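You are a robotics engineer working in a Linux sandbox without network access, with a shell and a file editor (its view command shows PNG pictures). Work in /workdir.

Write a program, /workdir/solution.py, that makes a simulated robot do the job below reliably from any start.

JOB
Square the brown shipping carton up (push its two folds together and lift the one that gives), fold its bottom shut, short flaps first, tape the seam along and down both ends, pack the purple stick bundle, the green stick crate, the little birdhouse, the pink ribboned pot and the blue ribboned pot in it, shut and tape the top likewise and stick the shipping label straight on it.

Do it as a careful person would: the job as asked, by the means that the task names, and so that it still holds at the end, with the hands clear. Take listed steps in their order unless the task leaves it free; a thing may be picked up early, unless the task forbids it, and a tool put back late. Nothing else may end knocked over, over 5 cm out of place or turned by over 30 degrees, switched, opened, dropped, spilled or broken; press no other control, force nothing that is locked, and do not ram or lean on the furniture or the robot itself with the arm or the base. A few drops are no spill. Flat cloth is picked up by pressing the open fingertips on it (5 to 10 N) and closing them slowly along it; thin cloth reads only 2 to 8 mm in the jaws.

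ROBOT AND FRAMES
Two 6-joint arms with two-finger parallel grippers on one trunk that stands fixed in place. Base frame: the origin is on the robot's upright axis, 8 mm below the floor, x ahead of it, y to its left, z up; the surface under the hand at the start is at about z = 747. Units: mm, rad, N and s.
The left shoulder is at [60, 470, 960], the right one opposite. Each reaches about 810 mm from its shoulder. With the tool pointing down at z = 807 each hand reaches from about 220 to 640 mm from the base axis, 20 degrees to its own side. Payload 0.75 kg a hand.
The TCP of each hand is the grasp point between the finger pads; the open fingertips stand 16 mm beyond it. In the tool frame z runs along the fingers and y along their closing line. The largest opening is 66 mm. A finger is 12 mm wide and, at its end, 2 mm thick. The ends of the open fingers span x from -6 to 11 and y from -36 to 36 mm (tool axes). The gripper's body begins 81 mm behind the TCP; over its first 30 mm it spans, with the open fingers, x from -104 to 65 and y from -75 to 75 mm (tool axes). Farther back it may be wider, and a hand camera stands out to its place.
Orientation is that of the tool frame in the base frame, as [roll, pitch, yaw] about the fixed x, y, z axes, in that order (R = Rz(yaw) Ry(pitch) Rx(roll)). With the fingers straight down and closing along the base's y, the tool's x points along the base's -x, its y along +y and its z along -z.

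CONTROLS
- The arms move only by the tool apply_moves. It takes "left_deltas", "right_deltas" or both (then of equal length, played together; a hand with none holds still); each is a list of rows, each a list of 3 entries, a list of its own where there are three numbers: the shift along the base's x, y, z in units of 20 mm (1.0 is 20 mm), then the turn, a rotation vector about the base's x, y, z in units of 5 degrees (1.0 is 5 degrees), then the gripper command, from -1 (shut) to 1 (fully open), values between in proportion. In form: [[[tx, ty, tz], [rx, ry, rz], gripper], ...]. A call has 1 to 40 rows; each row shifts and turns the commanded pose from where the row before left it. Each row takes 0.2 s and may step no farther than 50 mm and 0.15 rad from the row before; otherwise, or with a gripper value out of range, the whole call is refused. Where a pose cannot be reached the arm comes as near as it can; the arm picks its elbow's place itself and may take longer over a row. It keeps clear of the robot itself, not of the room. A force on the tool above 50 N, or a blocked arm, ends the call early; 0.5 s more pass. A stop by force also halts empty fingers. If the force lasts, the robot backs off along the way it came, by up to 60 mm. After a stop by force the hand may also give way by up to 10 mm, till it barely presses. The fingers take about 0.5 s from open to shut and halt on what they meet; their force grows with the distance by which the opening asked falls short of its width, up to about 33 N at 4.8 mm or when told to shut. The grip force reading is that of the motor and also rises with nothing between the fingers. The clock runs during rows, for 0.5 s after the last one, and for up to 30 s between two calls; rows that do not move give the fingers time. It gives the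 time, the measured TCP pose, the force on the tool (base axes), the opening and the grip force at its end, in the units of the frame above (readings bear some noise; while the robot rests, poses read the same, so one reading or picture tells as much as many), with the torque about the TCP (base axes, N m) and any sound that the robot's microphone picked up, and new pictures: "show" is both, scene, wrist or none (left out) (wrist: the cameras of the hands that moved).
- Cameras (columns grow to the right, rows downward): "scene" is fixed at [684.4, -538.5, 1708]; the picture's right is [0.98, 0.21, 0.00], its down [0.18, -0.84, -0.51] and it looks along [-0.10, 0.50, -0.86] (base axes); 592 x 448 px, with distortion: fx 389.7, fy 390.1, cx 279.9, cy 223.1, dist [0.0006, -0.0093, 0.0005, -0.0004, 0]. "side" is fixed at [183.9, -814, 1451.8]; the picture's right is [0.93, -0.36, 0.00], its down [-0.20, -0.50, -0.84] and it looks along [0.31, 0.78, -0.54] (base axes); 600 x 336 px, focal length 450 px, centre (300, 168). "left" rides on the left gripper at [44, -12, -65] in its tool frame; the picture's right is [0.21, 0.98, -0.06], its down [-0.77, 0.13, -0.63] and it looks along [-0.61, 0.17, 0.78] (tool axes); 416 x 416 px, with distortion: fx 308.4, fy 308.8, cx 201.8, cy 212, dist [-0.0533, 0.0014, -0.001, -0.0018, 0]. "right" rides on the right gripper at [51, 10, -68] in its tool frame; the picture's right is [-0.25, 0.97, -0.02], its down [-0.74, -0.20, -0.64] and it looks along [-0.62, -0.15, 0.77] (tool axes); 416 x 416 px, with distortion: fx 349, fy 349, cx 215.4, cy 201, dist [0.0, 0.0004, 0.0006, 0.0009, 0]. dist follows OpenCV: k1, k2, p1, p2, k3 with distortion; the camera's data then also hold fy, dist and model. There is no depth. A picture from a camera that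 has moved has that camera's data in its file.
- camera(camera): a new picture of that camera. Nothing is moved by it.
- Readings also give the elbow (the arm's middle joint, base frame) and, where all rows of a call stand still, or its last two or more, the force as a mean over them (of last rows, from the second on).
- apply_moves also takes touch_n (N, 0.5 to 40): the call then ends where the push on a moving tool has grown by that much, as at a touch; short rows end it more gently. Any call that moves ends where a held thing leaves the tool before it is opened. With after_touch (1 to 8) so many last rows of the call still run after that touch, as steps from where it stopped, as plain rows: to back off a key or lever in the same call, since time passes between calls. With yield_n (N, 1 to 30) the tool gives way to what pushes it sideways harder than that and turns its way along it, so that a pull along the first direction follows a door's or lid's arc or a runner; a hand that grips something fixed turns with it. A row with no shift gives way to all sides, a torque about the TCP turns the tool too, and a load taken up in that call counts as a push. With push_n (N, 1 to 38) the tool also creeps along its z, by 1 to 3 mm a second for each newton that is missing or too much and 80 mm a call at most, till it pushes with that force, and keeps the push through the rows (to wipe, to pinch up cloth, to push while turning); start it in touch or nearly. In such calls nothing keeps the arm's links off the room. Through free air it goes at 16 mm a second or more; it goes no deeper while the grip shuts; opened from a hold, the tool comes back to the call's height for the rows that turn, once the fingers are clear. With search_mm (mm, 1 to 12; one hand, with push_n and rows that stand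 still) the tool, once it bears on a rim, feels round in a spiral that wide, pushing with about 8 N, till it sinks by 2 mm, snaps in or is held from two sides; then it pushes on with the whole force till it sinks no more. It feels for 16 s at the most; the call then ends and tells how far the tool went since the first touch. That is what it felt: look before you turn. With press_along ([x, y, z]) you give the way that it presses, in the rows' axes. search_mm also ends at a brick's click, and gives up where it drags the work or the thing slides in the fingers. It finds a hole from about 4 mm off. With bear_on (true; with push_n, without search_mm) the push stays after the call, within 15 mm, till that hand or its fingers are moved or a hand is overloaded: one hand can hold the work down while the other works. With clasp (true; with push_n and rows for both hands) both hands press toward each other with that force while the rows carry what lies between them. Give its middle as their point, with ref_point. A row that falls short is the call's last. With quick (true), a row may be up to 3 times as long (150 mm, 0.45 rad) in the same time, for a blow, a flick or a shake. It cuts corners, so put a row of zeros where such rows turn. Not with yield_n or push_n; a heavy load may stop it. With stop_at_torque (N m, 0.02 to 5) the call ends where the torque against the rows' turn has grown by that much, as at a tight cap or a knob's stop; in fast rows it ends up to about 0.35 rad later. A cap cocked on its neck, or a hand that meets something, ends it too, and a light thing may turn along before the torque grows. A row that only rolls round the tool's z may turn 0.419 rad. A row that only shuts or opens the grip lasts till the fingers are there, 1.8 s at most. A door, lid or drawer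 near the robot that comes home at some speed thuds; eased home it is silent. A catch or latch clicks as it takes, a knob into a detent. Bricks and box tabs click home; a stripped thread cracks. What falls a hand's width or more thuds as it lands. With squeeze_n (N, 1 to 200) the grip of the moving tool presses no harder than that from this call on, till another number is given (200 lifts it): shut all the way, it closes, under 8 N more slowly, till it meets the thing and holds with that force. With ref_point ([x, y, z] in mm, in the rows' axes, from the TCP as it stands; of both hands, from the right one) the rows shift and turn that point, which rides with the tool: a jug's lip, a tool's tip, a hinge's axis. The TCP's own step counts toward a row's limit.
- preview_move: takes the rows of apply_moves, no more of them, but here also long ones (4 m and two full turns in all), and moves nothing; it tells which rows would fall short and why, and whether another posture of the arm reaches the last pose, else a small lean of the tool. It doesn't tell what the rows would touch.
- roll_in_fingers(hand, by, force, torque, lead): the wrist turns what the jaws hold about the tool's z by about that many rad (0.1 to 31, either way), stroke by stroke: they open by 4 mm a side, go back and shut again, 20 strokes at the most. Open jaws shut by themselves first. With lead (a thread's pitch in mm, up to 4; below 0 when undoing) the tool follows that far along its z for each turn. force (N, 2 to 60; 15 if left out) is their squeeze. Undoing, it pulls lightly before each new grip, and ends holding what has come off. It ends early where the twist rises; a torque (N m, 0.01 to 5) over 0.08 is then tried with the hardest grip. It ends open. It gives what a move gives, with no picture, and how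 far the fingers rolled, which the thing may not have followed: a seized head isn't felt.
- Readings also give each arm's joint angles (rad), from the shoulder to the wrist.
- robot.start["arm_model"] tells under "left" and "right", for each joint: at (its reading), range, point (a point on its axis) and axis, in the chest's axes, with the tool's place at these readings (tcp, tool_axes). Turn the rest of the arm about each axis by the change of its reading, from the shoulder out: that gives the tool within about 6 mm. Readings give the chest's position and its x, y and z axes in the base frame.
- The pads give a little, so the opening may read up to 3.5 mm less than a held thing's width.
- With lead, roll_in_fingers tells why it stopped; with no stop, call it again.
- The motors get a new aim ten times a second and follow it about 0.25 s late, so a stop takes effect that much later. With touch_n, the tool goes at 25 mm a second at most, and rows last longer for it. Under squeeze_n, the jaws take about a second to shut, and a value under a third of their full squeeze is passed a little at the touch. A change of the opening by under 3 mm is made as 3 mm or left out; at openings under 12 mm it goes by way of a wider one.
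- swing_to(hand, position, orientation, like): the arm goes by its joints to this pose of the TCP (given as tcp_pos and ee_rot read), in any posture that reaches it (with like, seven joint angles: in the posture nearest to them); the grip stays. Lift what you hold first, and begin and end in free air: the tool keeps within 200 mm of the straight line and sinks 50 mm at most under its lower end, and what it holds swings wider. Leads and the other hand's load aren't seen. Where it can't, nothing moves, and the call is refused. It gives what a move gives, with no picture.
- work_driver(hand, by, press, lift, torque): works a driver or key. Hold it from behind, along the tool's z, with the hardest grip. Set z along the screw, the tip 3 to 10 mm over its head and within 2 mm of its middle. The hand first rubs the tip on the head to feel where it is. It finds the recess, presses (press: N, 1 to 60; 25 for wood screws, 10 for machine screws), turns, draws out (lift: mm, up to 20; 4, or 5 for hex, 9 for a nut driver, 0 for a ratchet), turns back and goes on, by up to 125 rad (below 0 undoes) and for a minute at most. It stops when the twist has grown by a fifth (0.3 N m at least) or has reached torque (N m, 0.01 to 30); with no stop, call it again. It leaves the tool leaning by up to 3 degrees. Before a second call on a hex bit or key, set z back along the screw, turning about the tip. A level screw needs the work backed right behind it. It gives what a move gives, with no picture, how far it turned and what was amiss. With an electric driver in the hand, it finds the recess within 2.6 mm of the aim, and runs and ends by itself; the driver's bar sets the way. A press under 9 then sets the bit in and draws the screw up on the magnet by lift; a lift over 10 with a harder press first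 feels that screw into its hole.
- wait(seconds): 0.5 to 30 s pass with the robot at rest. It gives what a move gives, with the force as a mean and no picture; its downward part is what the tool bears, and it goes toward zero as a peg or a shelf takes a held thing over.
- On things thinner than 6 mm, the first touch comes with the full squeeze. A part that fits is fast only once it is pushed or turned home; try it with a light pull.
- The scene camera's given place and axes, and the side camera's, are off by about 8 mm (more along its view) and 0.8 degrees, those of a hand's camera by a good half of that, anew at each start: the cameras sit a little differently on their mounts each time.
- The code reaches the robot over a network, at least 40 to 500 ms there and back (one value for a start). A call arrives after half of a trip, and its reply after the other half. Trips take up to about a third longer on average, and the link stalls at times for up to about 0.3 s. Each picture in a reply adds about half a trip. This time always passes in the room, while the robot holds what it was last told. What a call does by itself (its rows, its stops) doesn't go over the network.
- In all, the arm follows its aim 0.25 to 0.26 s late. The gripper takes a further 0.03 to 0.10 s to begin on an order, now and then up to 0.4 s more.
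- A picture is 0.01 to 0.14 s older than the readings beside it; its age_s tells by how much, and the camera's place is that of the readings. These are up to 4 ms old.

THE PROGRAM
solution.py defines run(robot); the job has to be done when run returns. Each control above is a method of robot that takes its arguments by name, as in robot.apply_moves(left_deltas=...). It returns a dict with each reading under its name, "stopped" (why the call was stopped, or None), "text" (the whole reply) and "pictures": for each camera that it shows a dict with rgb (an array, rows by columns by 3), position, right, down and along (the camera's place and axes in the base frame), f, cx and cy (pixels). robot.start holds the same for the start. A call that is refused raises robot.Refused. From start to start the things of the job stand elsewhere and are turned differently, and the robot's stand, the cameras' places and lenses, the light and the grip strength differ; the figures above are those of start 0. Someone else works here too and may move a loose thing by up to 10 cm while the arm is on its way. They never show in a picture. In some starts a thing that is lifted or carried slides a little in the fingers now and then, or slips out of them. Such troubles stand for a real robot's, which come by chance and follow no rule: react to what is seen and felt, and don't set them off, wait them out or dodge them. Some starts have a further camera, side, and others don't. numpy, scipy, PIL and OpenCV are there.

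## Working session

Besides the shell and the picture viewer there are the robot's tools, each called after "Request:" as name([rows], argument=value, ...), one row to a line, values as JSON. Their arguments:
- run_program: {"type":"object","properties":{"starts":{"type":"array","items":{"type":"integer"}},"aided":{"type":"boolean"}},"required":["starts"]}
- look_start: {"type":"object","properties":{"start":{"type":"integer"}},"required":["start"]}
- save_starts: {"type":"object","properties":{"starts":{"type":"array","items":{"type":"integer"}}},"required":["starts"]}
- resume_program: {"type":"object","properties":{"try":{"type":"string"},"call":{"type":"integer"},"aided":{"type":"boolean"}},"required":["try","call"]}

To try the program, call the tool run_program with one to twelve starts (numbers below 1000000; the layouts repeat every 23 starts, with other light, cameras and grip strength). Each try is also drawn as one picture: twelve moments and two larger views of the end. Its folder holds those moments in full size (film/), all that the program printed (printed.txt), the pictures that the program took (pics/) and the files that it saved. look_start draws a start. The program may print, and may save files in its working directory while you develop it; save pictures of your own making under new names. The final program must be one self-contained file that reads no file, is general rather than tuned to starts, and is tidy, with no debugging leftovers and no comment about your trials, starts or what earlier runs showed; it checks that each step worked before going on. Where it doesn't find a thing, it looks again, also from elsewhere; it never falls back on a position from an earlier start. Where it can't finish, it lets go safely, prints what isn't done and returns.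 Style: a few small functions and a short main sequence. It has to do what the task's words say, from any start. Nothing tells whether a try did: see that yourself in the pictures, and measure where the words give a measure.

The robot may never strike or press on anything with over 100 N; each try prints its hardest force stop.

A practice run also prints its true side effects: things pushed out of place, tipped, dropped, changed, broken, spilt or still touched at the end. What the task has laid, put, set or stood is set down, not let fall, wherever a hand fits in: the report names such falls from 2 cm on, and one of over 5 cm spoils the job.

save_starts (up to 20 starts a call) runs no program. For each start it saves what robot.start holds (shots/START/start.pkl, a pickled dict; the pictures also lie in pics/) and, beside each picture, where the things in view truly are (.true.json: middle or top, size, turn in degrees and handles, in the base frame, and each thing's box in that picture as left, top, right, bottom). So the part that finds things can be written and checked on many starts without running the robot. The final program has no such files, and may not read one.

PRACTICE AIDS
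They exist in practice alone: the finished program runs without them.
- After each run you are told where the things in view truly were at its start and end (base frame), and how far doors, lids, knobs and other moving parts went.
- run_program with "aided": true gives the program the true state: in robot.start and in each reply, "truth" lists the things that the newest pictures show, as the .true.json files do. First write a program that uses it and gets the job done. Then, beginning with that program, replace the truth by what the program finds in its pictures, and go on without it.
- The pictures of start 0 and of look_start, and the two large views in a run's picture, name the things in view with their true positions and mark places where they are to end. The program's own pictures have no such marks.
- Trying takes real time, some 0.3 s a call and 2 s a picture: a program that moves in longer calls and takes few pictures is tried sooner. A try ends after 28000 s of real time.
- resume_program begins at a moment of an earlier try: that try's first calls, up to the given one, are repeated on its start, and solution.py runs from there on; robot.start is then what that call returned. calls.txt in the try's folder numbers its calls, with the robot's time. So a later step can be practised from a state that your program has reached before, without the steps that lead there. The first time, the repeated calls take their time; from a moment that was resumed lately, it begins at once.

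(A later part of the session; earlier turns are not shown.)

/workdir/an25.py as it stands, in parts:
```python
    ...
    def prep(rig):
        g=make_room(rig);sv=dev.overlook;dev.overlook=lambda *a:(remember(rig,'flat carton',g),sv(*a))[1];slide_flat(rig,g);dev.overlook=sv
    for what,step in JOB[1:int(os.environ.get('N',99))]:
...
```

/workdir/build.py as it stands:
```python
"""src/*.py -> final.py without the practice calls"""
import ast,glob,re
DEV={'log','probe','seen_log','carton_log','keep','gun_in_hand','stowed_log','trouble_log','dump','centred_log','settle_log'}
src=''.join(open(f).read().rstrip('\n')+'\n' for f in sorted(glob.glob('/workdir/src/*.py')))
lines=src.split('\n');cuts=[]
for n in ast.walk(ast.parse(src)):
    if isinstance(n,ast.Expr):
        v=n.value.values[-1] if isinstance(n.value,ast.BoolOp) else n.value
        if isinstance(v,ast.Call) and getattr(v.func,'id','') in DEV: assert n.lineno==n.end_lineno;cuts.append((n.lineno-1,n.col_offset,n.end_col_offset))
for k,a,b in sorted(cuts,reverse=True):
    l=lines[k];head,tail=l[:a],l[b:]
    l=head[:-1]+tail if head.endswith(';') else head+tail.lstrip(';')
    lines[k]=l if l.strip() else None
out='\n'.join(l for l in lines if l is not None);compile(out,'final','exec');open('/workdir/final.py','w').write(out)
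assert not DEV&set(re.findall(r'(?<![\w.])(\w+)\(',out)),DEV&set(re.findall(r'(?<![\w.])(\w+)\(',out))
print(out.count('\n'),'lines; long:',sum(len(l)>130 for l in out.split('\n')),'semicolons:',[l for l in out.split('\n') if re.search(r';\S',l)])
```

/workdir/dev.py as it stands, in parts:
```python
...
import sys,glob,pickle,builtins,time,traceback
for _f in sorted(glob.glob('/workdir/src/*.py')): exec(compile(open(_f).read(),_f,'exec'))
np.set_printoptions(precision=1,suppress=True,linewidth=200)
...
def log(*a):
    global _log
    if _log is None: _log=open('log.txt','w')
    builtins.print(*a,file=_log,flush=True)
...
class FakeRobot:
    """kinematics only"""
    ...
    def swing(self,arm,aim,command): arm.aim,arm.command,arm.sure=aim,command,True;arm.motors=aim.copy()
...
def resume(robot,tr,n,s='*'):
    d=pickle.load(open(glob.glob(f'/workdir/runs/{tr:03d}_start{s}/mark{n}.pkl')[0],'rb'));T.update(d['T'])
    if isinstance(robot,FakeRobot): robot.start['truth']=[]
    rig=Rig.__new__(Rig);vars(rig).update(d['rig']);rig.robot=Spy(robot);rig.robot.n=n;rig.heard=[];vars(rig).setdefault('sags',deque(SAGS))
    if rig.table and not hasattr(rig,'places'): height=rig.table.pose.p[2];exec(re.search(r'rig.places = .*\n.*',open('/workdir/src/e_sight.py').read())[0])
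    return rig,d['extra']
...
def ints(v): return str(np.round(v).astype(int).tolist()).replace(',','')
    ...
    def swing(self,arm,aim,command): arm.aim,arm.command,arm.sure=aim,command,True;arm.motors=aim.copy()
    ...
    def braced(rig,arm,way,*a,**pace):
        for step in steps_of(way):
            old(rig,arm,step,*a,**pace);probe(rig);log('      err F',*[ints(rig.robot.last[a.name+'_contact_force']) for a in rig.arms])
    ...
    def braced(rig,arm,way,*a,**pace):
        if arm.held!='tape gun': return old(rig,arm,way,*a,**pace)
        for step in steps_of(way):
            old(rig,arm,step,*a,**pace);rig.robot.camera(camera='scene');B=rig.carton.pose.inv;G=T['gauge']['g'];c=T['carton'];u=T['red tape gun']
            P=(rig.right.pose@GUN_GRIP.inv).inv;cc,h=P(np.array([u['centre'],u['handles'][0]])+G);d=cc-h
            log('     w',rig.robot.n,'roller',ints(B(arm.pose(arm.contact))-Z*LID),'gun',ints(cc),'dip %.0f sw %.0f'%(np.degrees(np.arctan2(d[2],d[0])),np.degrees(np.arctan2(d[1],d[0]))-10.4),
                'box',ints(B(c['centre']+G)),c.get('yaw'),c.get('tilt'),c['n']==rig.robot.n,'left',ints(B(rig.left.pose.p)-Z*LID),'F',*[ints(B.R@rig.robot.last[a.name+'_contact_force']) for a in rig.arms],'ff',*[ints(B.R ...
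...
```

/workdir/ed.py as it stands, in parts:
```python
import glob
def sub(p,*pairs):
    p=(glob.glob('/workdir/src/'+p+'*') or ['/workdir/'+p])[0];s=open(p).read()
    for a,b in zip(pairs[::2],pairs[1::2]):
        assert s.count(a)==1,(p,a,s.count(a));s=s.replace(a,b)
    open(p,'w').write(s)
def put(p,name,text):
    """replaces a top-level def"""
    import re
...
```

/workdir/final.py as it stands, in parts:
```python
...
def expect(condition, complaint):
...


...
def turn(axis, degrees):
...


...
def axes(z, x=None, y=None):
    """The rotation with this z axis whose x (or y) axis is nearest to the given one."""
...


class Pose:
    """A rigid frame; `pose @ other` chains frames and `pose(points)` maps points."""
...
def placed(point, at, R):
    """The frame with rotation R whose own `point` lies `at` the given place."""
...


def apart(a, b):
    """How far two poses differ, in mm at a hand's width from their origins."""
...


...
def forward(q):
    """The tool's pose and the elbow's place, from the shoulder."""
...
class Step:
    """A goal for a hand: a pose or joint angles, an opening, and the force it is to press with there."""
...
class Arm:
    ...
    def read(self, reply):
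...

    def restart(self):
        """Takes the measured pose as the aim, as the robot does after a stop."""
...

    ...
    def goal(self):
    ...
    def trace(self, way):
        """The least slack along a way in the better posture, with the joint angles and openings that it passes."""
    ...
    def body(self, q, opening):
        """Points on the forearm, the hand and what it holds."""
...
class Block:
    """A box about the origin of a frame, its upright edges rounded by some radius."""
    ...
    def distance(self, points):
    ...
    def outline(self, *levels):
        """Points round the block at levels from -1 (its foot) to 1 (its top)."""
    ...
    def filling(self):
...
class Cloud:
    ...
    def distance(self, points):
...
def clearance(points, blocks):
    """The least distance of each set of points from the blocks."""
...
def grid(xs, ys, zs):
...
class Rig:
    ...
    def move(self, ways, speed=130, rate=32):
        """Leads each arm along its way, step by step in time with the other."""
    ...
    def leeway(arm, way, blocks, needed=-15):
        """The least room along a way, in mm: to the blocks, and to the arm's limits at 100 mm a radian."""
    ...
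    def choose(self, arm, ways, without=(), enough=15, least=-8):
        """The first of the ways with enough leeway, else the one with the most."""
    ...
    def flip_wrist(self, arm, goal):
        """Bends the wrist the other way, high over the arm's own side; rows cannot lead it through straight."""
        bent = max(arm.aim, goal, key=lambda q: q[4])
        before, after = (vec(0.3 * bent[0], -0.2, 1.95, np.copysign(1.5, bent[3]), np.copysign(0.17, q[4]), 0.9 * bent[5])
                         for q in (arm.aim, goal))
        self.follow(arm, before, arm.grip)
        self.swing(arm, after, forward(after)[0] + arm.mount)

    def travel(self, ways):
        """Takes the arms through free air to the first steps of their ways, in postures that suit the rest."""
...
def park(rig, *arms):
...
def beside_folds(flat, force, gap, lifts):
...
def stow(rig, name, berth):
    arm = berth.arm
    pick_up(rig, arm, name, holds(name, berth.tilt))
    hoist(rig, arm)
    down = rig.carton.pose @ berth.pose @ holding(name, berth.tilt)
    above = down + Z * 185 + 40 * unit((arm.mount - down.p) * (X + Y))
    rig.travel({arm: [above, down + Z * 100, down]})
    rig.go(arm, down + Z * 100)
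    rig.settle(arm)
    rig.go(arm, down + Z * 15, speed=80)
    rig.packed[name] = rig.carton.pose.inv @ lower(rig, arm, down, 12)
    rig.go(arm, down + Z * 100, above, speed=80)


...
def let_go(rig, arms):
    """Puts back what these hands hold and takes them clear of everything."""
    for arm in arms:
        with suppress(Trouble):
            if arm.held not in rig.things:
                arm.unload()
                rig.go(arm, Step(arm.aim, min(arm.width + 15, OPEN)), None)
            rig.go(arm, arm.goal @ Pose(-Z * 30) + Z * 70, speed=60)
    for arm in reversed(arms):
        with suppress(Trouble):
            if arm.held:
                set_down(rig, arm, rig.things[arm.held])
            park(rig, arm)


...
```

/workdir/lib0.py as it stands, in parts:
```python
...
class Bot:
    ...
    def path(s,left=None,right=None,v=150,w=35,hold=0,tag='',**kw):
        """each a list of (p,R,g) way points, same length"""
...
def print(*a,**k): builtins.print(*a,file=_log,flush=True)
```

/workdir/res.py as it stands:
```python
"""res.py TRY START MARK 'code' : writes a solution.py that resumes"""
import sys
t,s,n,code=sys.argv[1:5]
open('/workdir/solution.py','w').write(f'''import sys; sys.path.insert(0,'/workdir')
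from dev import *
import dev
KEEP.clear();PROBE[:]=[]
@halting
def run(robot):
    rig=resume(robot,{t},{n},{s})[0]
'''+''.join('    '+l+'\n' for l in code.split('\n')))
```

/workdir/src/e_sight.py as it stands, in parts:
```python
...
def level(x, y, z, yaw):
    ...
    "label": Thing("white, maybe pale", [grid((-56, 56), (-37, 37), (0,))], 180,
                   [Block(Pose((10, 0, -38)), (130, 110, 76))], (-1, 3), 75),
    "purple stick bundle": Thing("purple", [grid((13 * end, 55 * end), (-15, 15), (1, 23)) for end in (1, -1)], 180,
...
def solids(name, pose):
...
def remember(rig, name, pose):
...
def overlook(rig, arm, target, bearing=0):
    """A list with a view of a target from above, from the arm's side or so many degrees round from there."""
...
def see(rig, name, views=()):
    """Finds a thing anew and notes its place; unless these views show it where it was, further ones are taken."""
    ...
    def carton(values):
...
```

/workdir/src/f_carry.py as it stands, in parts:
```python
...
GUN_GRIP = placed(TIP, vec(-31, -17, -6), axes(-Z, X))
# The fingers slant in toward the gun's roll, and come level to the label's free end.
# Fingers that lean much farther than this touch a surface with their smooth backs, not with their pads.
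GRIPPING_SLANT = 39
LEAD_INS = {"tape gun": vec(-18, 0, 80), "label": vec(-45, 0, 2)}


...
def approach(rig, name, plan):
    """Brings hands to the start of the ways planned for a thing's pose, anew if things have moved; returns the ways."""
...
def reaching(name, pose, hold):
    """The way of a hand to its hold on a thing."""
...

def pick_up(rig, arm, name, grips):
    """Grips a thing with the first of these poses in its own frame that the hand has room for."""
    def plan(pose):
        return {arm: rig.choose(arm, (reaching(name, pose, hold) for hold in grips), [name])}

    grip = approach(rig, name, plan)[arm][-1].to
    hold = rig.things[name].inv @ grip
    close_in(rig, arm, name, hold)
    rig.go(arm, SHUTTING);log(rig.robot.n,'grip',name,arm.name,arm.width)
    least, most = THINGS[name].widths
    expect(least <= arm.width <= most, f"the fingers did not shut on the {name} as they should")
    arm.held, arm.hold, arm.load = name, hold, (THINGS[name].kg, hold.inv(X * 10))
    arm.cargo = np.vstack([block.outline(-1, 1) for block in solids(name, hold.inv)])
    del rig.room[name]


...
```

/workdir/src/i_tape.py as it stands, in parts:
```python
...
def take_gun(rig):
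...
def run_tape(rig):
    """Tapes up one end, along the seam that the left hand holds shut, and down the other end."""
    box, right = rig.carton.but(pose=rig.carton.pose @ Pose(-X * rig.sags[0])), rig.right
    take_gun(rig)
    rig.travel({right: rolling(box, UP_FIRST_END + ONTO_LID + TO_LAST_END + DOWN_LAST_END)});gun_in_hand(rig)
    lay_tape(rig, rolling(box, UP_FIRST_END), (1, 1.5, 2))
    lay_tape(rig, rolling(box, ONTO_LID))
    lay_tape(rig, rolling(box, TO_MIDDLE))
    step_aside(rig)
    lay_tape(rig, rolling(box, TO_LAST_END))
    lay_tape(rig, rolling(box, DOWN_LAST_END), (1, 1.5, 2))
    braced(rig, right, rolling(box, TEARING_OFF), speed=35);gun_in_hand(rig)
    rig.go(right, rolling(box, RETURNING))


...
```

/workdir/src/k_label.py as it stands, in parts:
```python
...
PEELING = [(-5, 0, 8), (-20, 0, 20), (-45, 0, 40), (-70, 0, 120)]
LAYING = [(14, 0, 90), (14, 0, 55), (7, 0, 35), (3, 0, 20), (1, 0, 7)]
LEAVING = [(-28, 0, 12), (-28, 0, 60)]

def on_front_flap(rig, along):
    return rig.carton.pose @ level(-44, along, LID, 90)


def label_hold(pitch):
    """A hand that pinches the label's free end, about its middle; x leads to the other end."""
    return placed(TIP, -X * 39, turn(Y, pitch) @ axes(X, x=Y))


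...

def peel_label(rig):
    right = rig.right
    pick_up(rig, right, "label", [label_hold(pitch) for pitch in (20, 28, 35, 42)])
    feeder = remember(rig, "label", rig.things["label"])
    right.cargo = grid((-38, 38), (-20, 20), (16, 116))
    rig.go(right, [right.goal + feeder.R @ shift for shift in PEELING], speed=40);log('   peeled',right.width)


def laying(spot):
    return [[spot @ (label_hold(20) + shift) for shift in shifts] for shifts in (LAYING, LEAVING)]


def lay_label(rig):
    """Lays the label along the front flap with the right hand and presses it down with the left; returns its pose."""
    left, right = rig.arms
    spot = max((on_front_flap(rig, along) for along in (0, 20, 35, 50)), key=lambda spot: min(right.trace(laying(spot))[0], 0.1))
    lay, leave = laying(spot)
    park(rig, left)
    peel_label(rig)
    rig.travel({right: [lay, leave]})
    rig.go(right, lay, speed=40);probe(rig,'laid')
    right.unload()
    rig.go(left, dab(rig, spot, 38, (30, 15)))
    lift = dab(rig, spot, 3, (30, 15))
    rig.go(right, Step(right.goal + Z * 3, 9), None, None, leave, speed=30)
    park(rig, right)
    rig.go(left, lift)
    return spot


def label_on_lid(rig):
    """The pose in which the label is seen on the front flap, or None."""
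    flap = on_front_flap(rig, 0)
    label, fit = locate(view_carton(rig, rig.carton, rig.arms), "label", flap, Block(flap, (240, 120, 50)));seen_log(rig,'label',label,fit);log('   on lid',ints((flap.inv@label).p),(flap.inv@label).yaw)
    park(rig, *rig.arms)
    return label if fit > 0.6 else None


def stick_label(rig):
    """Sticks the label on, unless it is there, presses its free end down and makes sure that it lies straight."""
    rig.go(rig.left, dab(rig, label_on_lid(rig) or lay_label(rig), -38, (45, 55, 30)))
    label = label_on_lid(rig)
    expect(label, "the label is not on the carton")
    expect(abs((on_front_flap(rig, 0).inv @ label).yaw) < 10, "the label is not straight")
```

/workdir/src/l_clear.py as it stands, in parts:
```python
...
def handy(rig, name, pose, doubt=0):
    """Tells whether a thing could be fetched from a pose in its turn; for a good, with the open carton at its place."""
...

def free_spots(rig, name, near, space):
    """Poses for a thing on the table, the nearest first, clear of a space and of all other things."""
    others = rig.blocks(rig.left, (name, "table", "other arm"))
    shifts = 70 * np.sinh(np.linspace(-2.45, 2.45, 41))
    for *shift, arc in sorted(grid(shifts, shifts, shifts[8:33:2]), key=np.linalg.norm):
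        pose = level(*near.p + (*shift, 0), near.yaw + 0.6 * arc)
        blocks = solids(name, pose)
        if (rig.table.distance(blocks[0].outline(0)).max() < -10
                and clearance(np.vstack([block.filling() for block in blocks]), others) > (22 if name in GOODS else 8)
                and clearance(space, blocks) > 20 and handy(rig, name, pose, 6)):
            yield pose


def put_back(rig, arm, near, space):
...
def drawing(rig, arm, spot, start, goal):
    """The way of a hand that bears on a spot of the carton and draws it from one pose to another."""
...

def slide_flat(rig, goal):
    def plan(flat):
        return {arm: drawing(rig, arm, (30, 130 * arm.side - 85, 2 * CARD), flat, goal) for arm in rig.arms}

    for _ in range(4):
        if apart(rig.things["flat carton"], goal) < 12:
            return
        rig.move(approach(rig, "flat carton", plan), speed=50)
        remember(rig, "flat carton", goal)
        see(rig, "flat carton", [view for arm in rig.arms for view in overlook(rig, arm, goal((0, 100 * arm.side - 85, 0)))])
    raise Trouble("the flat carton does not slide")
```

```bash
cd /workdir && cat > /tmp/e.py <<'E'
import sys;sys.path.insert(0,'/workdir')
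from ed import *
sub('j_','''    rig.travel({arm: [above, down + Z * 100, down]})
''','''    rig.travel({arm: [above, down + Z * 100, down]})
    clear = arm.aim
''','rig.go(arm, down + Z * 100, above, speed=80)','rig.go(arm, down + Z * 100, clear, speed=80)')
sub('m_','rig.go(arm, arm.goal @ Pose(-Z * 30) + Z * 70, speed=60)','braced(rig, arm, arm.goal @ Pose(-Z * 30) + Z * 70, speed=60)')
sub('i_','''    box, right = rig.carton.but(pose=rig.carton.pose @ Pose(-X * rig.sags[0])), rig.right
    take_gun(rig)
''','''    left, right = rig.arms
    box = rig.carton.but(pose=rig.carton.pose @ Pose(-X * rig.sags[0]))
    rig.go(left, Step(left.aim, None, Z * min(left.force[2], -20)))
    take_gun(rig)
''')
sub('c_','''        self.swing(arm, after, forward(after)[0] + arm.mount)
''','''        if arm.motors[4] * goal[4] > 0:
            return arm.restart()
        self.swing(arm, after, forward(after)[0] + arm.mount)
''')
sub('e_','(-1, 3), 75)','(-1, 6), 75)')
sub('f_','''def pick_up(rig, arm, name, grips):
    """Grips a thing with the first of these poses in its own frame that the hand has room for."""
    def plan(pose):
        return {arm: rig.choose(arm, (reaching(name, pose, hold) for hold in grips), [name])}

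    grip = approach(rig, name, plan)[arm][-1].to
''','''def pick_up(rig, arm, name, grips, onward=()):
    """Grips a thing with the first of these poses in its own frame that the hand has room for, also when shifted onward."""
    def plan(pose):
        ways = (reaching(name, pose, hold) + [pose @ (hold + shift) for shift in onward] for hold in grips)
        return {arm: rig.choose(arm, ways, [name])}

    grip = approach(rig, name, plan)[arm][1].to
''','''# The fingers slant in toward the gun's roll, and come level to the label's free end.
# Fingers that lean much farther than this touch a surface with their smooth backs, not with their pads.
GRIPPING_SLANT = 39
LEAD_INS = {"tape gun": vec(-18, 0, 80), "label": vec(-45, 0, 2)}
''','''# The fingers slant in toward the gun's roll, and come level to the label's free end.
LEAD_INS = {"tape gun": vec(-18, 0, 80), "label": vec(-45, 0, 2)}
# Fingers that lean much farther than this touch a surface with their smooth backs, not with their pads.
GRIPPING_SLANT = 39
''')
put('l_','free_spots','''def free_spots(rig, name, near, space):
    """Poses for a thing on the table, the nearest first, clear of a space and of all other things; then tighter ones."""
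    others = rig.blocks(rig.left, (name, "table", "other arm"))
    shifts = 70 * np.sinh(np.linspace(-2.45, 2.45, 41))
    moves = sorted(grid(shifts, shifts, shifts[8:33:2]), key=np.linalg.norm)
    for (gap, doubt), (*shift, arc) in product([(20, 6), (13, 1), (3, 0)], moves):
        pose = level(*near.p + (*shift, 0), near.yaw + 0.6 * arc)
        blocks = solids(name, pose)
        if (rig.table.distance(blocks[0].outline(0)).max() < -10
                and clearance(np.vstack([block.filling() for block in blocks]), others) > (22 if name in GOODS else 8)
                and clearance(space, blocks) > gap and handy(rig, name, pose, doubt)):
            yield pose
''')
put('l_','slide_flat','''def slide_flat(rig, goal):
    """Draws the flat carton to a goal with the fingertips on it; where they slip, they take it by its folds."""
    def drawn(flat):
        return {arm: drawing(rig, arm, (30, 130 * arm.side - 85, 2 * CARD), flat, goal) for arm in rig.arms}

    def clasped(flat):
        rows = [(0, 12, (70, 70)), (0, 12, (-3, -7)), (4, 0, (-3, -7))]
        stops = [(flat, *row) for row in rows] + [(goal, *row) for row in rows[::-1]]
        ways = zip(rig.arms, zip(*(beside_folds(*stop) for stop in stops)))
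        return {arm: rig.choose(arm, [way], ("flat carton", "table", "other arm")) for arm, way in ways}

    for plan in (drawn, drawn, clasped, clasped):
        if apart(rig.things["flat carton"], goal) < 12:
            return
        rig.move(approach(rig, "flat carton", plan), speed=50)
        remember(rig, "flat carton", goal)
        see(rig, "flat carton", [view for arm in rig.arms for view in overlook(rig, arm, goal((0, 100 * arm.side - 85, 0)))])
    expect(apart(rig.things["flat carton"], goal) < 20, "the flat carton does not slide")
''')
put('k_','label_hold','''def label_hold(pitch, skew):
    """A hand that pinches the label's free end, about its middle; x leads to the other end."""
    return placed(TIP, -X * 39, turn(Y, pitch) @ turn(Z, skew) @ axes(X, x=Y))
''')
put('k_','peel_label','''def laying(spot, hold):
    return [[spot @ (hold + shift) for shift in shifts] for shifts in (LAYING, LEAVING)]


def label_spot(rig, hold):
    """A spot on the front flap where the right hand can lay the label with this hold, or None."""
    spots, blocks = (on_front_flap(rig, along) for along in (0, 20, 35, 50)), rig.blocks(rig.right, ("carton", "other arm"))
    return next((spot for spot in spots if rig.leeway(rig.right, laying(spot, hold), blocks) > 6), None)


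def peel_label(rig):
    """Peels the label off its feeder; returns the spot where it is to go."""
    right = rig.right
    spots = {hold: label_spot(rig, hold) for hold in (label_hold(*style) for style in product((20, 27), (0, -12, 12, -25, 25)))}
    pick_up(rig, right, "label", list(filter(spots.get, spots)), PEELING)
    feeder = remember(rig, "label", rig.things["label"])
    right.cargo = right.hold.inv(grid((-39, 56), (-38, 38), (-40, 10)))
    rig.go(right, [right.goal + feeder.R @ shift for shift in PEELING], speed=40);log('   peeled',right.width,ints(right.hold.R[:,2]*57.3))
    return spots[min(spots, key=partial(apart, right.hold))]
''')
s=open('/workdir/src/k_label.py').read()
a=s.index('def laying(spot):');b=s.index('def lay_label')
s=s[:a]+s[b:]
s=s.replace('''    spot = max((on_front_flap(rig, along) for along in (0, 20, 35, 50)), key=lambda spot: min(right.trace(laying(spot))[0], 0.1))
    lay, leave = laying(spot)
    park(rig, left)
    peel_label(rig)
''','''    park(rig, left)
    spot = peel_label(rig)
    lay, leave = laying(spot, right.hold)
''')
open('/workdir/src/k_label.py','w').write(s)
E
python3 /tmp/e.py && cat > an38.py <<'E'
import sys,os
from dev import *
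import dev
os.makedirs('/tmp/dry',exist_ok=True);os.chdir('/tmp/dry')
for f in sorted(glob.glob('/workdir/runs/1[01][56]_*/log.txt')):
    m=re.search(r'== mark (\d+) 7',open(f).read())
    if not m: continue
    t,s=map(int,re.search(r'(\d+)_start(\d+)',f).groups())
    rig=resume(FakeRobot(s%23),t,int(m[1]),s)[0];r=rig.right;L=rig.things['label'];out=[]
    for p,k in product((20,27),(0,-12,12,-25,25)):
        h=label_hold(p,k);w=reaching('label',L,h)+[L@(h+x) for x in PEELING];lw=rig.leeway(r,w,rig.blocks(r,['label']));sp=label_spot(rig,h)
        o='%d%s'%(max(lw,-99),'+-'[int(r.trace(w)[1][0][0][4]<0)])
        if sp: o+='/%d%s%d'%(round(on_front_flap(rig,0).inv(sp.p)[0]),'+-'[int(r.trace(laying(sp,h))[1][0][0][4]<0)],clearance(np.vstack([r.body(q,9) for q,_ in r.trace(laying(sp,h))[1]]),[Block(rig.carton.pose,(176,246,2*LID))]))
        out.append(o)
    print(s,ints([*L.p[:2],L.yaw]),*out)
E
python3 an38.py
```

```text
37 [606 -388 -9] -20-/0+0 -20-/0+-2 -19-/0+-2 -19-/0+-3 -19- -5-/0+0 -8-/0+0 -7-/0+0 -6-/0+0 -5-
47 [634 -421 -5] -19-/0+0 -20-/0+-2 -18- -19-/0+-3 -17- -5-/0+0 -7-/0+0 -4- -9-/0+0 -4-
51 [675 -321 1] -19-/20+0 -18-/0+-2 -20- -19-/0+-3 -19- -5-/0+0 -6-/0+0 -7- -6-/0+0 -12-
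53 [717 -284 2] -19-/0+0 -18-/0+-2 -19- -19-/0+-3 -19- -5-/0+0 -6-/0+0 -8-/50+-19 -6-/0+0 -5-
56 [687 -326 -5] -20-/0+0 -19-/0+-2 -21- -8-/0+-3 -20- -5-/0+0 -4-/0+0 -8-/35+-6 -5-/0+0 -12-
57 [673 -252 2] -19-/0+0 -18-/0+-2 -18- -19-/0+-3 -19- -5-/0+0 -7-/0+0 -7-/35+-6 -6-/0+0 -5-
58 [665 -421 4] -18-/0+0 -18-/0+-2 -18- -18-/0+-3 -18- -5-/0+0 -6-/0+0 -6-/50+-19 -6-/0+0 -4-
59 [721 -276 43] 14-/0+0 4-/0+-2 19- -3-/0+-3 3+ 18+/0+0 8-/0+0 22+/50+-19 2-/0+0 5+
60 [606 -390 -8] -20-/20+0 -20-/0+-2 -19- -19-/0+-3 -19- -5-/0+0 -8-/0+0 -4- -6-/0+0 -5-
62 [721 -365 7] -17-/0+0 -13-/0+-2 -11-/35+-10 -14-/0+-3 4- -4-/0+0 -4-/0+0 -4-/20+0 -5-/0+0 9-
64 [582 -335 -20] 3-/0+0 0-/0+-2 -14- -11+/0+-3 -24- 8-/0+0 2+/0+0 -8-/35+-6 -5+/0+0 -13-
65 [672 -328 -10] -19-/0+0 -10-/0+-2 -21- 0+/0+-3 -23- -5-/0+0 -3-/0+0 -7-/50+-19 11-/0+0 -13-
68 [666 -298 -29] 1+/0+0 -2+/0+-2 2- -7+/0+-3 -10- 17-/0+0 17-/0+0 12-/35+-6 -5+/0+0 -4-
69 [659 -388 10] 4-/0+0 5-/0+-2 21- -17-/0+-3 29- 18-/0+0 5-/0+0 27-/35+-6 -8-/0+0 27+
```

```bash
cd /workdir && cat > /tmp/e.py <<'E'
import sys;sys.path.insert(0,'/workdir')
from ed import *
put('k_','label_hold','''def label_hold(pitch, skew):
    """A hand that pinches the label's free end, about its middle; x leads to the other end."""
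    return placed(TIP, vec(-39, 0, (pitch - 20) / 8), turn(Y, pitch) @ turn(Z, skew) @ axes(X, x=Y))
''')
put('k_','laying','''def laying(spot, hold):
    """The ways to a spot and off it of a hand with this hold on the label; it comes in flat."""
    flat = label_hold(20, np.degrees(np.arcsin(hold.R[1, 2])))
    return [[spot @ (flat + shift) for shift in shifts] for shifts in (LAYING, LEAVING)]
''')
put('k_','peel_label','''def peel_label(rig):
    right = rig.right
    grips = [label_hold(*style) for style in product((20, 27, 34, 40), (0, -12, -25))]
    pick_up(rig, right, "label", grips, PEELING)
    feeder = remember(rig, "label", rig.things["label"])
    right.cargo = right.hold.inv(grid((-39, 56), (-38, 38), (-40, 10)))
    rig.go(right, [right.goal + feeder.R @ shift for shift in PEELING], speed=40);log('   peeled',right.width,ints(np.degrees(np.arcsin(right.hold.R[1:,2]))))
''')
s=open('/workdir/src/k_label.py').read()
a=s.index('def label_spot');b=s.index('def peel_label')
s=s[:a]+s[b:]
s=s.replace('''    spot = peel_label(rig)
''','''    peel_label(rig)
    spot = max((on_front_flap(rig, along) for along in (0, 20, 35)),
               key=lambda spot: min(right.trace(laying(spot, right.hold))[0], 0.1))
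''')
open('/workdir/src/k_label.py','w').write(s)
sub('f_','return {arm: rig.choose(arm, ways, [name])}','return {arm: rig.choose(arm, ways, [name], 15 if name in GOODS else 6)}')
E
python3 /tmp/e.py && python3 - <<'E'
import re
s=open('/workdir/an38.py').read()
s=s.replace("product((20,27),(0,-12,12,-25,25))","product((27,34,40),(0,-12,-25))").replace(";sp=label_spot(rig,h)",";sp=None")
s=s.replace("*out)","*out,'lay',[[int(100*r.trace(laying(on_front_flap(rig,a),label_hold(20,k)))[0]) for a in(0,20)] for k in(0,-12,-25)])")
open('/workdir/an38.py','w').write(s)
E
python3 an38.py
```

```text
37 [606 -388 -9] -4- -7- -5- 9- 7- 1- 11- 11- 12- lay [[27, 28], [28, 28], [28, 28]]
47 [634 -421 -5] -4- -6- -9- 5- 5- 1- 7- 6- 6- lay [[8, 12], [24, 27], [28, 28]]
51 [675 -321 1] -4- -5- -5- 10- 8- 10- 24- 21- 18- lay [[5, 10], [21, 24], [28, 28]]
53 [717 -284 2] -4- -6- -5- 10- 8- 8- 23- 20- 17- lay [[10, 14], [25, 28], [28, 28]]
56 [687 -326 -5] -4- -4- -4- 10- 11- 10- 20- 20- 21- lay [[14, 17], [28, 28], [28, 28]]
57 [673 -252 2] -4- -6- -5- 5- 5- 4- 7- 6- 6- lay [[11, 15], [25, 28], [28, 28]]
58 [665 -421 4] -4- -5- -5- 6- 6- 5- -6- 7- 7- lay [[10, 14], [25, 27], [28, 28]]
59 [721 -276 43] 18+ 9- 3- 26+ 18+ -4- 28+ 24+ -99- lay [[11, 15], [26, 28], [28, 28]]
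60 [606 -390 -8] -4- -7- -5- 9- 7- 1- 11- 11- 12- lay [[0, 6], [17, 21], [28, 28]]
62 [721 -365 7] -4- -4- -4- 4- 9- 10- 0- 21- 20- lay [[17, 20], [28, 28], [28, 28]]
64 [582 -335 -20] 8- 2+ -4+ 13- 14- 8- 26- 24- 8- lay [[11, 15], [25, 28], [28, 28]]
65 [672 -328 -10] -4- -3- 11- 10- 12- 16- 24- 25- 28- lay [[11, 15], [26, 28], [28, 28]]
68 [666 -298 -29] 17- 17- -5- 22- 19- -7- 24- 21- -9- lay [[12, 16], [27, 28], [28, 28]]
69 [659 -388 10] 18- 6- -8- 10- 13- 1- 6+ 24- 13- lay [[12, 16], [27, 28], [28, 28]]
```

```bash
cd /workdir && cat > /tmp/e.py <<'E'
import sys;sys.path.insert(0,'/workdir')
from ed import *
sub('k_','product((20, 27, 34, 40), (0, -12, -25))','product((20, 27, 33, 38), (-12, -25))','''    spot = max((on_front_flap(rig, along) for along in (0, 20, 35)),
               key=lambda spot: min(right.trace(laying(spot, right.hold))[0], 0.1))
''','''    spot = label_spot(rig)
''','''def on_front_flap(rig, along):
    return rig.carton.pose @ level(-44, along, LID, 90)''','''def label_spot(rig):
    return rig.carton.pose @ level(-44, 0, LID, 90)''','flap = on_front_flap(rig, 0)','flap = label_spot(rig)','(on_front_flap(rig, 0).inv','(label_spot(rig).inv')
E
python3 /tmp/e.py; python3 res.py 115 63 207 "job(rig,2,2)"; cat an25.py both.sh
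```

```text
from an21 import *
blind()
for s in sys.argv[1:]:
    rig=stocked(s);rig.heard=[];rig.sags=deque(SAGS);rig.bound_for=None;height=rig.table.pose.p[2];exec(re.search(r'rig.places = .*\n.*',open('/workdir/src/e_sight.py').read())[0]);rig.gun_home=rig.things['tape gun']
    o=[];dev.log=lambda *a:o.append(' '.join(map(str,a))) if not {'grip','flap','topple','   roller','   pinch','   end','tints','   miss','   closer 1.00','   peeled','   on lid'}&set(map(str,a[:2])) else 0
    dev.break_open=lambda rig,flat,h:rig.both(squeezing(flat,BREAKING)) or True
    LL=iter([None,dev.Pose(R=turn(Z,134))]);dev.label_on_lid=lambda rig:next(LL)
    def prep(rig):
        g=make_room(rig);sv=dev.overlook;dev.overlook=lambda *a:(remember(rig,'flat carton',g),sv(*a))[1];slide_flat(rig,g);dev.overlook=sv
    for what,step in JOB[1:int(os.environ.get('N',99))]:
        t=time.time()
        try: step(rig);time.time()-t>8 and o.append('<%s %.0f>'%(step.__name__,time.time()-t))
        except Trouble as e: o.append('TROUBLE %s %s'%(e,[l.name+str(l.lineno) for l in traceback.extract_tb(e.__traceback__)][1:]));break
    print(s,'; '.join(o).replace('   views ','v').replace(' ribboned','').replace(' stick',''),flush=True)
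export OMP_NUM_THREADS=1; (python3 $1 ${2:-0 1 2 3 4 5} > tmp/o1 2>&1 &  python3 $1 ${3:-6 7 8 9 10 11} > tmp/o2 2>&1; wait); cat tmp/o1 tmp/o2
```

Request:
resume_program(try="115_start63", call=207, aided=true)

```text
start 63: the program ran to its end; ended at 431 s after 0 calls; force stops 0; side effects: none; picture: runs/118_start63/film.png
truly, at the start (base frame, mm): brown shipping carton middle [445.0, 88.0, 736.0], turned -83.0 degrees; purple stick bundle middle [526.0, 286.0, 747.0], turned 154.0 degrees; brown shipping carton inside top [400.0, 82.0, 823.0], turned -83.0 degrees; green stick crate middle [582.0, 342.0, 751.0], turned 142.0 degrees; little birdhouse middle [645.0, 234.0, 766.0], turned 29.0 degrees; pink ribboned pot middle [732.0, 263.0, 765.0], turned 120.0 degrees; blue ribboned pot middle [416.0, 310.0, 765.0], turned 159.0 degrees; shipping label middle [658.0, -364.0, 810.0], turned -120.0 degrees; brown shipping carton back bottom flap middle [372.0, -92.0, 746.0], turned to 0.0 degrees (shut 90.0, open 0.0); brown shipping carton front bottom flap middle [351.0, 76.0, 736.0], turned to 0.0 degrees (shut 90.0, open 0.0); brown shipping carton left bottom flap middle [351.0, 112.0, 743.0], turned to 0.0 degrees (shut 90.0, open 0.0); brown shipping carton back wall middle [465.0, -81.0, 746.0], turned to 178.0 degrees (shut 90.0, open 0.0); brown shipping carton left wall middle [440.0, 123.0, 743.0], turned to 2.0 degrees (shut 90.0, open 0.0); brown shipping carton back top flap middle [558.0, -70.0, 746.0], turned to 0.0 degrees (shut 90.0, open 0.0); brown shipping carton front top flap middle [538.0, 99.0, 736.0], turned to 0.0 degrees (shut 90.0, open 0.0); brown shipping carton left top flap middle [530.0, 134.0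, 743.0], turned to 0.0 degrees (shut 90.0, open 0.0)
truly, at the end (base frame, mm): brown shipping carton middle [445.0, 88.0, 736.0], turned -83.0 degrees; purple stick bundle middle [526.0, 286.0, 747.0], turned 154.0 degrees; brown shipping carton inside top [400.0, 82.0, 823.0], turned -83.0 degrees; green stick crate middle [582.0, 342.0, 751.0], turned 142.0 degrees; little birdhouse middle [640.0, 231.0, 766.0], turned 30.0 degrees; pink ribboned pot middle [716.0, 272.0, 765.0], turned 119.0 degrees; blue ribboned pot middle [416.0, 310.0, 765.0], turned 159.0 degrees; shipping label middle [658.0, -364.0, 810.0], turned -120.0 degrees; red tape gun middle [410.0, -337.0, 764.0], turned 0.0 degrees; teal satin reel middle [429.0, -553.0, 743.0], turned -94.0 degrees; orange satin reel middle [429.0, -632.0, 743.0], turned -94.0 degrees
truly, parts that move: brown shipping carton back bottom flap turns from 90 (shut) to 0 (open) degrees: 0 at the start, 0 to 0 on the way, 0 at the end; brown shipping carton front bottom flap turns from 90 (shut) to 0 (open) degrees: 0 at the start, 0 to 0 on the way, 0 at the end; brown shipping carton left bottom flap turns from 90 (shut) to 0 (open) degrees: 0 at the start, 0 to 0 on the way, 0 at the end; brown shipping carton back wall turns from 90 (shut) to 0 (open) degrees: 178 at the start, 178 to 178 on the way, 178 at the end; brown shipping carton left wall turns from 90 (shut) to 0 (open) degrees: 2 at the start, 2 to 2 on the way, 2 at the end; brown shipping carton back top flap turns from 90 (shut) to 0 (open) degrees: 0 at the start, 0 to 0 on the way, 0 at the end; brown shipping carton front top flap turns from 90 (shut) to 0 (open) degrees: 0 at the start, 0 to 0 on the way, 0 at the end; brown shipping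 carton left top flap turns from 90 (shut) to 0 (open) degrees: 0 at the start, 0 to 0 on the way, 0 at the end
```

```bash
cd /workdir && cut -c1-150 runs/118_start63/log.txt | grep -v -E 'miss|unsettled'; sh both.sh an25.py "0 1 2 3 4 5 6 7 8 9 10 11" "12 13 14 15 16 17 18 19 20 21 22" 2>&1 | cut -c1-140 | grep -i -E 'trouble|error|halt'
```

```text
cut: runs/118_start63/log.txt: No such file or directory
```

```bash
cd /workdir && wc -l tmp/o1 tmp/o2; python3 res.py 115 63 207 "job(rig,2,3)"
```

```text
  12 tmp/o1
  11 tmp/o2
  23 total
```

Request:
resume_program(try="115_start63", call=207, aided=true)

```text
start 63: the program ran to its end; ended at 688 s after 148 calls; force stops 0; side effects: none; picture: runs/119_start63/film.png
truly, at the start (base frame, mm): brown shipping carton middle [445.0, 88.0, 736.0], turned -83.0 degrees; purple stick bundle middle [526.0, 286.0, 747.0], turned 154.0 degrees; brown shipping carton inside top [400.0, 82.0, 823.0], turned -83.0 degrees; green stick crate middle [582.0, 342.0, 751.0], turned 142.0 degrees; little birdhouse middle [645.0, 234.0, 766.0], turned 29.0 degrees; pink ribboned pot middle [732.0, 263.0, 765.0], turned 120.0 degrees; blue ribboned pot middle [416.0, 310.0, 765.0], turned 159.0 degrees; shipping label middle [658.0, -364.0, 810.0], turned -120.0 degrees; brown shipping carton back bottom flap middle [372.0, -92.0, 746.0], turned to 0.0 degrees (shut 90.0, open 0.0); brown shipping carton front bottom flap middle [351.0, 76.0, 736.0], turned to 0.0 degrees (shut 90.0, open 0.0); brown shipping carton left bottom flap middle [351.0, 112.0, 743.0], turned to 0.0 degrees (shut 90.0, open 0.0); brown shipping carton back wall middle [465.0, -81.0, 746.0], turned to 178.0 degrees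 (shut 90.0, open 0.0); brown shipping carton left wall middle [440.0, 123.0, 743.0], turned to 2.0 degrees (shut 90.0, open 0.0); brown shipping carton back top flap middle [558.0, -70.0, 746.0], turned to 0.0 degrees (shut 90.0, open 0.0); brown shipping carton front top flap middle [538.0, 99.0, 736.0], turned to 0.0 degrees (shut 90.0, open 0.0); brown shipping carton left top flap middle [530.0, 134.0, 743.0], turned to 0.0 degrees (shut 90.0, open 0.0)
truly, at the end (base frame, mm): brown shipping carton middle [431.0, 8.0, 736.0], turned -101.0 degrees; purple stick bundle middle [526.0, 286.0, 747.0], turned 154.0 degrees; brown shipping carton inside top [387.0, 16.0, 823.0], turned -101.0 degrees; green stick crate middle [582.0, 342.0, 751.0], turned 142.0 degrees; little birdhouse middle [640.0, 231.0, 766.0], turned 30.0 degrees; pink ribboned pot middle [716.0, 272.0, 765.0], turned 119.0 degrees; blue ribboned pot middle [416.0, 310.0, 765.0], turned 159.0 degrees; shipping label middle [658.0, -364.0, 810.0], turned -120.0 degrees; brown shipping carton left bottom flap middle [358.0, 105.0, 814.0], turned to 0.0 degrees (shut 90.0, open 0.0); brown shipping carton left wall middle [447.0, 87.0, 814.0], turned to 61.3 degrees (shut 90.0, open 0.0); brown shipping carton back bottom flap middle [323.0, -54.0, 889.0], turned to 0.1 degrees (shut 90.0, open 0.0); brown shipping carton back wall middle [415.0, -72.0, 889.0], turned to 118.7 degrees (shut 90.0, open 0.0); brown shipping carton left top flap middle [535.0, 70.0, 814.0], turned to 0.3 degrees (shut 90.0, open 0.0); brown shipping carton back top flap middle [507.0, -90.0, 889.0], turned to 0.1 degrees (shut 90.0, open 0.0); brown shipping carton front bottom flap middle [339.0, 26.0, 736.0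], turned to 0.0 degrees (shut 90.0, open 0.0); red tape gun middle [410.0, -337.0, 764.0], turned 0.0 degrees
truly, parts that move: brown shipping carton back bottom flap turns from 90 (shut) to 0 (open) degrees: 0 at the start, 0 to 0.1 on the way, 0.1 at the end; brown shipping carton front bottom flap turns from 90 (shut) to 0 (open) degrees: 0 at the start, 0 to 0 on the way, 0 at the end; brown shipping carton left bottom flap turns from 90 (shut) to 0 (open) degrees: 0 at the start, 0 to 0 on the way, 0 at the end; brown shipping carton back wall turns from 90 (shut) to 0 (open) degrees: 178 at the start, 107.8 to 178 on the way, 118.7 at the end; brown shipping carton left wall turns from 90 (shut) to 0 (open) degrees: 2 at the start, 2 to 72.2 on the way, 61.3 at the end; brown shipping carton back top flap turns from 90 (shut) to 0 (open) degrees: 0 at the start, 0 to 0.1 on the way, 0.1 at the end; brown shipping carton front top flap turns from 90 (shut) to 0 (open) degrees: 0 at the start, 0 to 0.1 on the way, 0.1 at the end; brown shipping carton left top flap turns from 90 (shut) to 0 (open) degrees: 0 at the start, 0 to 0.3 on the way, 0.3 at the end
```

```bash
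cd /workdir && cut -c1-150 runs/119_start63/log.txt | grep -v -E ' miss \[|unsettled'
```

```text
215 saw flat carton [441 90 737] 8 1.00 err [-4 -3]
231 saw flat carton [456 94 737] 0 0.99 err [1 1]
238 saw+ flat carton [457 94 737] 0 0.99 err [2 1]
246 saw flat carton [454 89 737] 0 1.00 err [-1 -3]
264 saw flat carton [456 94 737] -1 0.99 err [1 2]
268 saw+ flat carton [456 95 737] -1 0.99 err [1 2]
277 saw flat carton [457 94 737] -1 0.99 err [2 2]
293 saw flat carton [449 101 737] -11 0.99 err [1 0]
303 saw flat carton [449 100 737] -11 0.99 err [1 0]
  F 33 19
  F 31 23
  F 31 18
  F 23 12
  span 401
351 box [424 -28 815] moved [-5 -19] 0 shear 28 [0 0 0 0] 0.98 4
     true bw=119 walls off [1 -1 0] [2 -2 0] [-1 -1 -2] [3 -1 0]
== mark 355 2 squaring the carton 165s clock 688
```

```bash
cd /workdir && python3 build.py && cp final.py solution.py
```

```text
1948 lines; long: 9 semicolons: []
```

Request:
run_program(starts=[83,84])

```text
start 83: the program ran to its end; ended at 2232 s after 1009 calls; force stops 0; side effects: none; picture: runs/120_start83/film.png
truly, at the start (base frame, mm): brown shipping carton middle [386.0, 37.0, 732.0], turned -91.0 degrees; purple stick bundle middle [316.0, 257.0, 742.0], turned -125.0 degrees; brown shipping carton inside top [341.0, 38.0, 819.0], turned -91.0 degrees; green stick crate middle [396.0, 263.0, 746.0], turned -105.0 degrees; little birdhouse middle [528.0, 343.0, 761.0], turned 27.0 degrees; pink ribboned pot middle [372.0, 377.0, 761.0], turned 89.0 degrees; blue ribboned pot middle [613.0, 141.0, 761.0], turned -29.0 degrees; shipping label middle [611.0, -391.0, 806.0], turned -98.0 degrees; brown shipping carton back wall middle [382.0, -132.0, 742.0], turned to 178.0 degrees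 (shut 90.0, open 0.0); brown shipping carton back bottom flap middle [288.0, -130.0, 742.0], turned to 0.0 degrees (shut 90.0, open 0.0); brown shipping carton back top flap middle [475.0, -135.0, 742.0], turned to 0.0 degrees (shut 90.0, open 0.0); brown shipping carton front bottom flap middle [292.0, 40.0, 732.0], turned to 0.0 degrees (shut 90.0, open 0.0); brown shipping carton left wall middle [387.0, 72.0, 739.0], turned to 2.0 degrees (shut 90.0, open 0.0); brown shipping carton left bottom flap middle [297.0, 75.0, 739.0], turned to 0.0 degrees (shut 90.0, open 0.0); brown shipping carton front top flap middle [479.0, 35.0, 732.0], turned to 0.0 degrees (shut 90.0, open 0.0); brown shipping carton left top flap middle [476.0, 70.0, 739.0], turned to 0.0 degrees (shut 90.0, open 0.0)
truly, at the end (base frame, mm): brown shipping carton middle [459.0, 18.0, 783.0], turned -40.0 degrees; purple stick bundle middle [374.0, -26.0, 749.0], turned 124.0 degrees; brown shipping carton inside top [404.0, -48.0, 738.0], turned -40.0 degrees; green stick crate middle [465.0, -45.0, 753.0], turned -179.0 degrees; little birdhouse middle [417.0, -111.0, 768.0], turned -86.0 degrees; pink ribboned pot middle [320.0, -47.0, 768.0], turned -55.0 degrees; blue ribboned pot middle [406.0, 15.0, 768.0], turned 61.0 degrees; shipping label middle [378.0, -79.0, 835.0], turned 50.0 degrees; red tape gun middle [387.0, -357.0, 759.0], turned -6.0 degrees; teal satin reel middle [299.0, -553.0, 738.0], turned -82.0 degrees; orange satin reel middle [349.0, -615.0, 738.0], turned -96.0 degrees; brown shipping carton back top flap middle [377.0, -83.0, 833.0], turned to 90.2 degrees (shut 90.0, open 0.0); brown shipping carton back wall middle [349.0, -116.0, 783.0], turned to 90.6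 degrees (shut 90.0, open 0.0); ribbon post middle [333.0, -719.0, 784.0], turned -96.0 degrees; brown shipping carton right top flap middle [464.0, -100.0, 830.0], turned to 89.9 degrees (shut 90.0, open 0.0)
truly, parts that move: brown shipping carton back wall turns from 90 (shut) to 0 (open) degrees: 178 at the start, 90.4 to 178 on the way, 90.6 at the end; brown shipping carton back bottom flap turns from 90 (shut) to 0 (open) degrees: 0 at the start, -2.5 to 90.3 on the way, 90 at the end; brown shipping carton back top flap turns from 90 (shut) to 0 (open) degrees: 0 at the start, -82.6 to 90.3 on the way, 90.2 at the end; brown shipping carton front bottom flap turns from 90 (shut) to 0 (open) degrees: 0 at the start, 0 to 90.3 on the way, 90 at the end; brown shipping carton left wall turns from 90 (shut) to 0 (open) degrees: 2 at the start, 2 to 89.6 on the way, 89.4 at the end; brown shipping carton left bottom flap turns from 90 (shut) to 0 (open) degrees: 0 at the start, -0.7 to 95.6 on the way, 89.7 at the end; brown shipping carton front top flap turns from 90 (shut) to 0 (open) degrees: 0 at the start, -82 to 90.3 on the way, 90.1 at the end; brown shipping carton left top flap turns from 90 (shut) to 0 (open) degrees: 0 at the start, -77.6 to 94.9 on the way, 89.9 at the end
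The carton is packed, taped and labelled.

start 84: the program ran to its end; ended at 1193 s after 486 calls; force stops 0; side effects: none; picture: runs/120_start84/film.png
truly, at the start (base frame, mm): brown shipping carton middle [430.0, 166.0, 739.0], turned -83.0 degrees; purple stick bundle middle [391.0, 466.0, 749.0], turned -142.0 degrees; brown shipping carton inside top [385.0, 161.0, 825.0], turned -83.0 degrees; green stick crate middle [623.0, 100.0, 753.0], turned -50.0 degrees; little birdhouse middle [326.0, 334.0, 768.0], turned 167.0 degrees; pink ribboned pot middle [628.0, 271.0, 767.0], turned -175.0 degrees; blue ribboned pot middle [523.0, 345.0, 767.0], turned 66.0 degrees; shipping label middle [676.0, -223.0, 812.0], turned -83.0 degrees; brown shipping carton back bottom flap middle [356.0, -13.0, 749.0], turned to 0.0 degrees (shut 90.0, open 0.0); brown shipping carton back wall middle [449.0, -2.0, 749.0], turned to 178.0 degrees (shut 90.0, open 0.0); brown shipping carton front bottom flap middle [336.0, 156.0, 739.0], turned to 0.0 degrees (shut 90.0, open 0.0); brown shipping carton left bottom flap middle [336.0, 191.0, 746.0], turned to 0.0 degrees (shut 90.0, open 0.0); brown shipping carton back top flap middle [542.0, 8.0, 749.0], turned to 0.0 degrees (shut 90.0, open 0.0); brown shipping carton left wall middle [426.0, 201.0, 746.0], turned to 2.0 degrees (shut 90.0, open 0.0); brown shipping carton front top flap middle [523.0, 177.0, 739.0], turned to 0.0 degrees (shut 90.0, open 0.0); red tape gun middle [449.0, -238.0, 766.0], turned 2.0 degrees
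truly, at the end (base frame, mm): brown shipping carton middle [329.0, -96.0, 873.0], turned -46.0 degrees; purple stick bundle middle [391.0, 466.0, 749.0], turned -142.0 degrees; brown shipping carton inside top [392.0, -36.0, 918.0], turned -46.0 degrees; green stick crate middle [623.0, 100.0, 753.0], turned -50.0 degrees; little birdhouse middle [326.0, 334.0, 768.0], turned 167.0 degrees; pink ribboned pot middle [628.0, 271.0, 767.0], turned -175.0 degrees; blue ribboned pot middle [523.0, 345.0, 767.0], turned 66.0 degrees; shipping label middle [676.0, -223.0, 812.0], turned -83.0 degrees; teal satin reel middle [446.0, -472.0, 745.0], turned -117.0 degrees; brown shipping carton front bottom flap middle [360.0, -66.0, 924.0], turned to 90.2 degrees (shut 90.0, open 0.0); red tape gun middle [509.0, -316.0, 766.0], turned 3.0 degrees; orange satin reel middle [517.0, -543.0, 745.0], turned -124.0 degrees; brown shipping carton left wall middle [309.0, 52.0, 873.0], turned to 89.4 degrees (shut 90.0, open 0.0); ribbon post middle [510.0, -630.0, 791.0], turned -83.0 degrees; brown shipping carton left bottom flap middle [338.0, 20.0, 920.0], turned to 90.0 degrees (shut 90.0, open 0.0)
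truly, parts that move: brown shipping carton back bottom flap turns from 90 (shut) to 0 (open) degrees: 0 at the start, -3.8 to 90.3 on the way, 90.3 at the end; brown shipping carton back wall turns from 90 (shut) to 0 (open) degrees: 178 at the start, 90.6 to 178 on the way, 90.6 at the end; brown shipping carton front bottom flap turns from 90 (shut) to 0 (open) degrees: 0 at the start, 0 to 90.3 on the way, 90.2 at the end; brown shipping carton left bottom flap turns from 90 (shut) to 0 (open) degrees: 0 at the start, -0.2 to 94.3 on the way, 90 at the end; brown shipping carton back top flap turns from 90 (shut) to 0 (open) degrees: 0 at the start, -0.8 to 0.2 on the way, -0.6 at the end; brown shipping carton left wall turns from 90 (shut) to 0 (open) degrees: 2 at the start, 2 to 89.4 on the way, 89.4 at the end; brown shipping carton front top flap turns from 90 (shut) to 0 (open) degrees: 0 at the start, 0 to 3.9 on the way, 1.4 at the end; brown shipping carton left top flap turns from 90 (shut) to 0 (open) degrees: 0 at the start, 0 to 0.3 on the way, 0.2 at the end
Stopped, as the right arm has no room for its work. Not done: turning it over, packing it, shutting and taping its top, sticking the label on, putting the gun back.
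```

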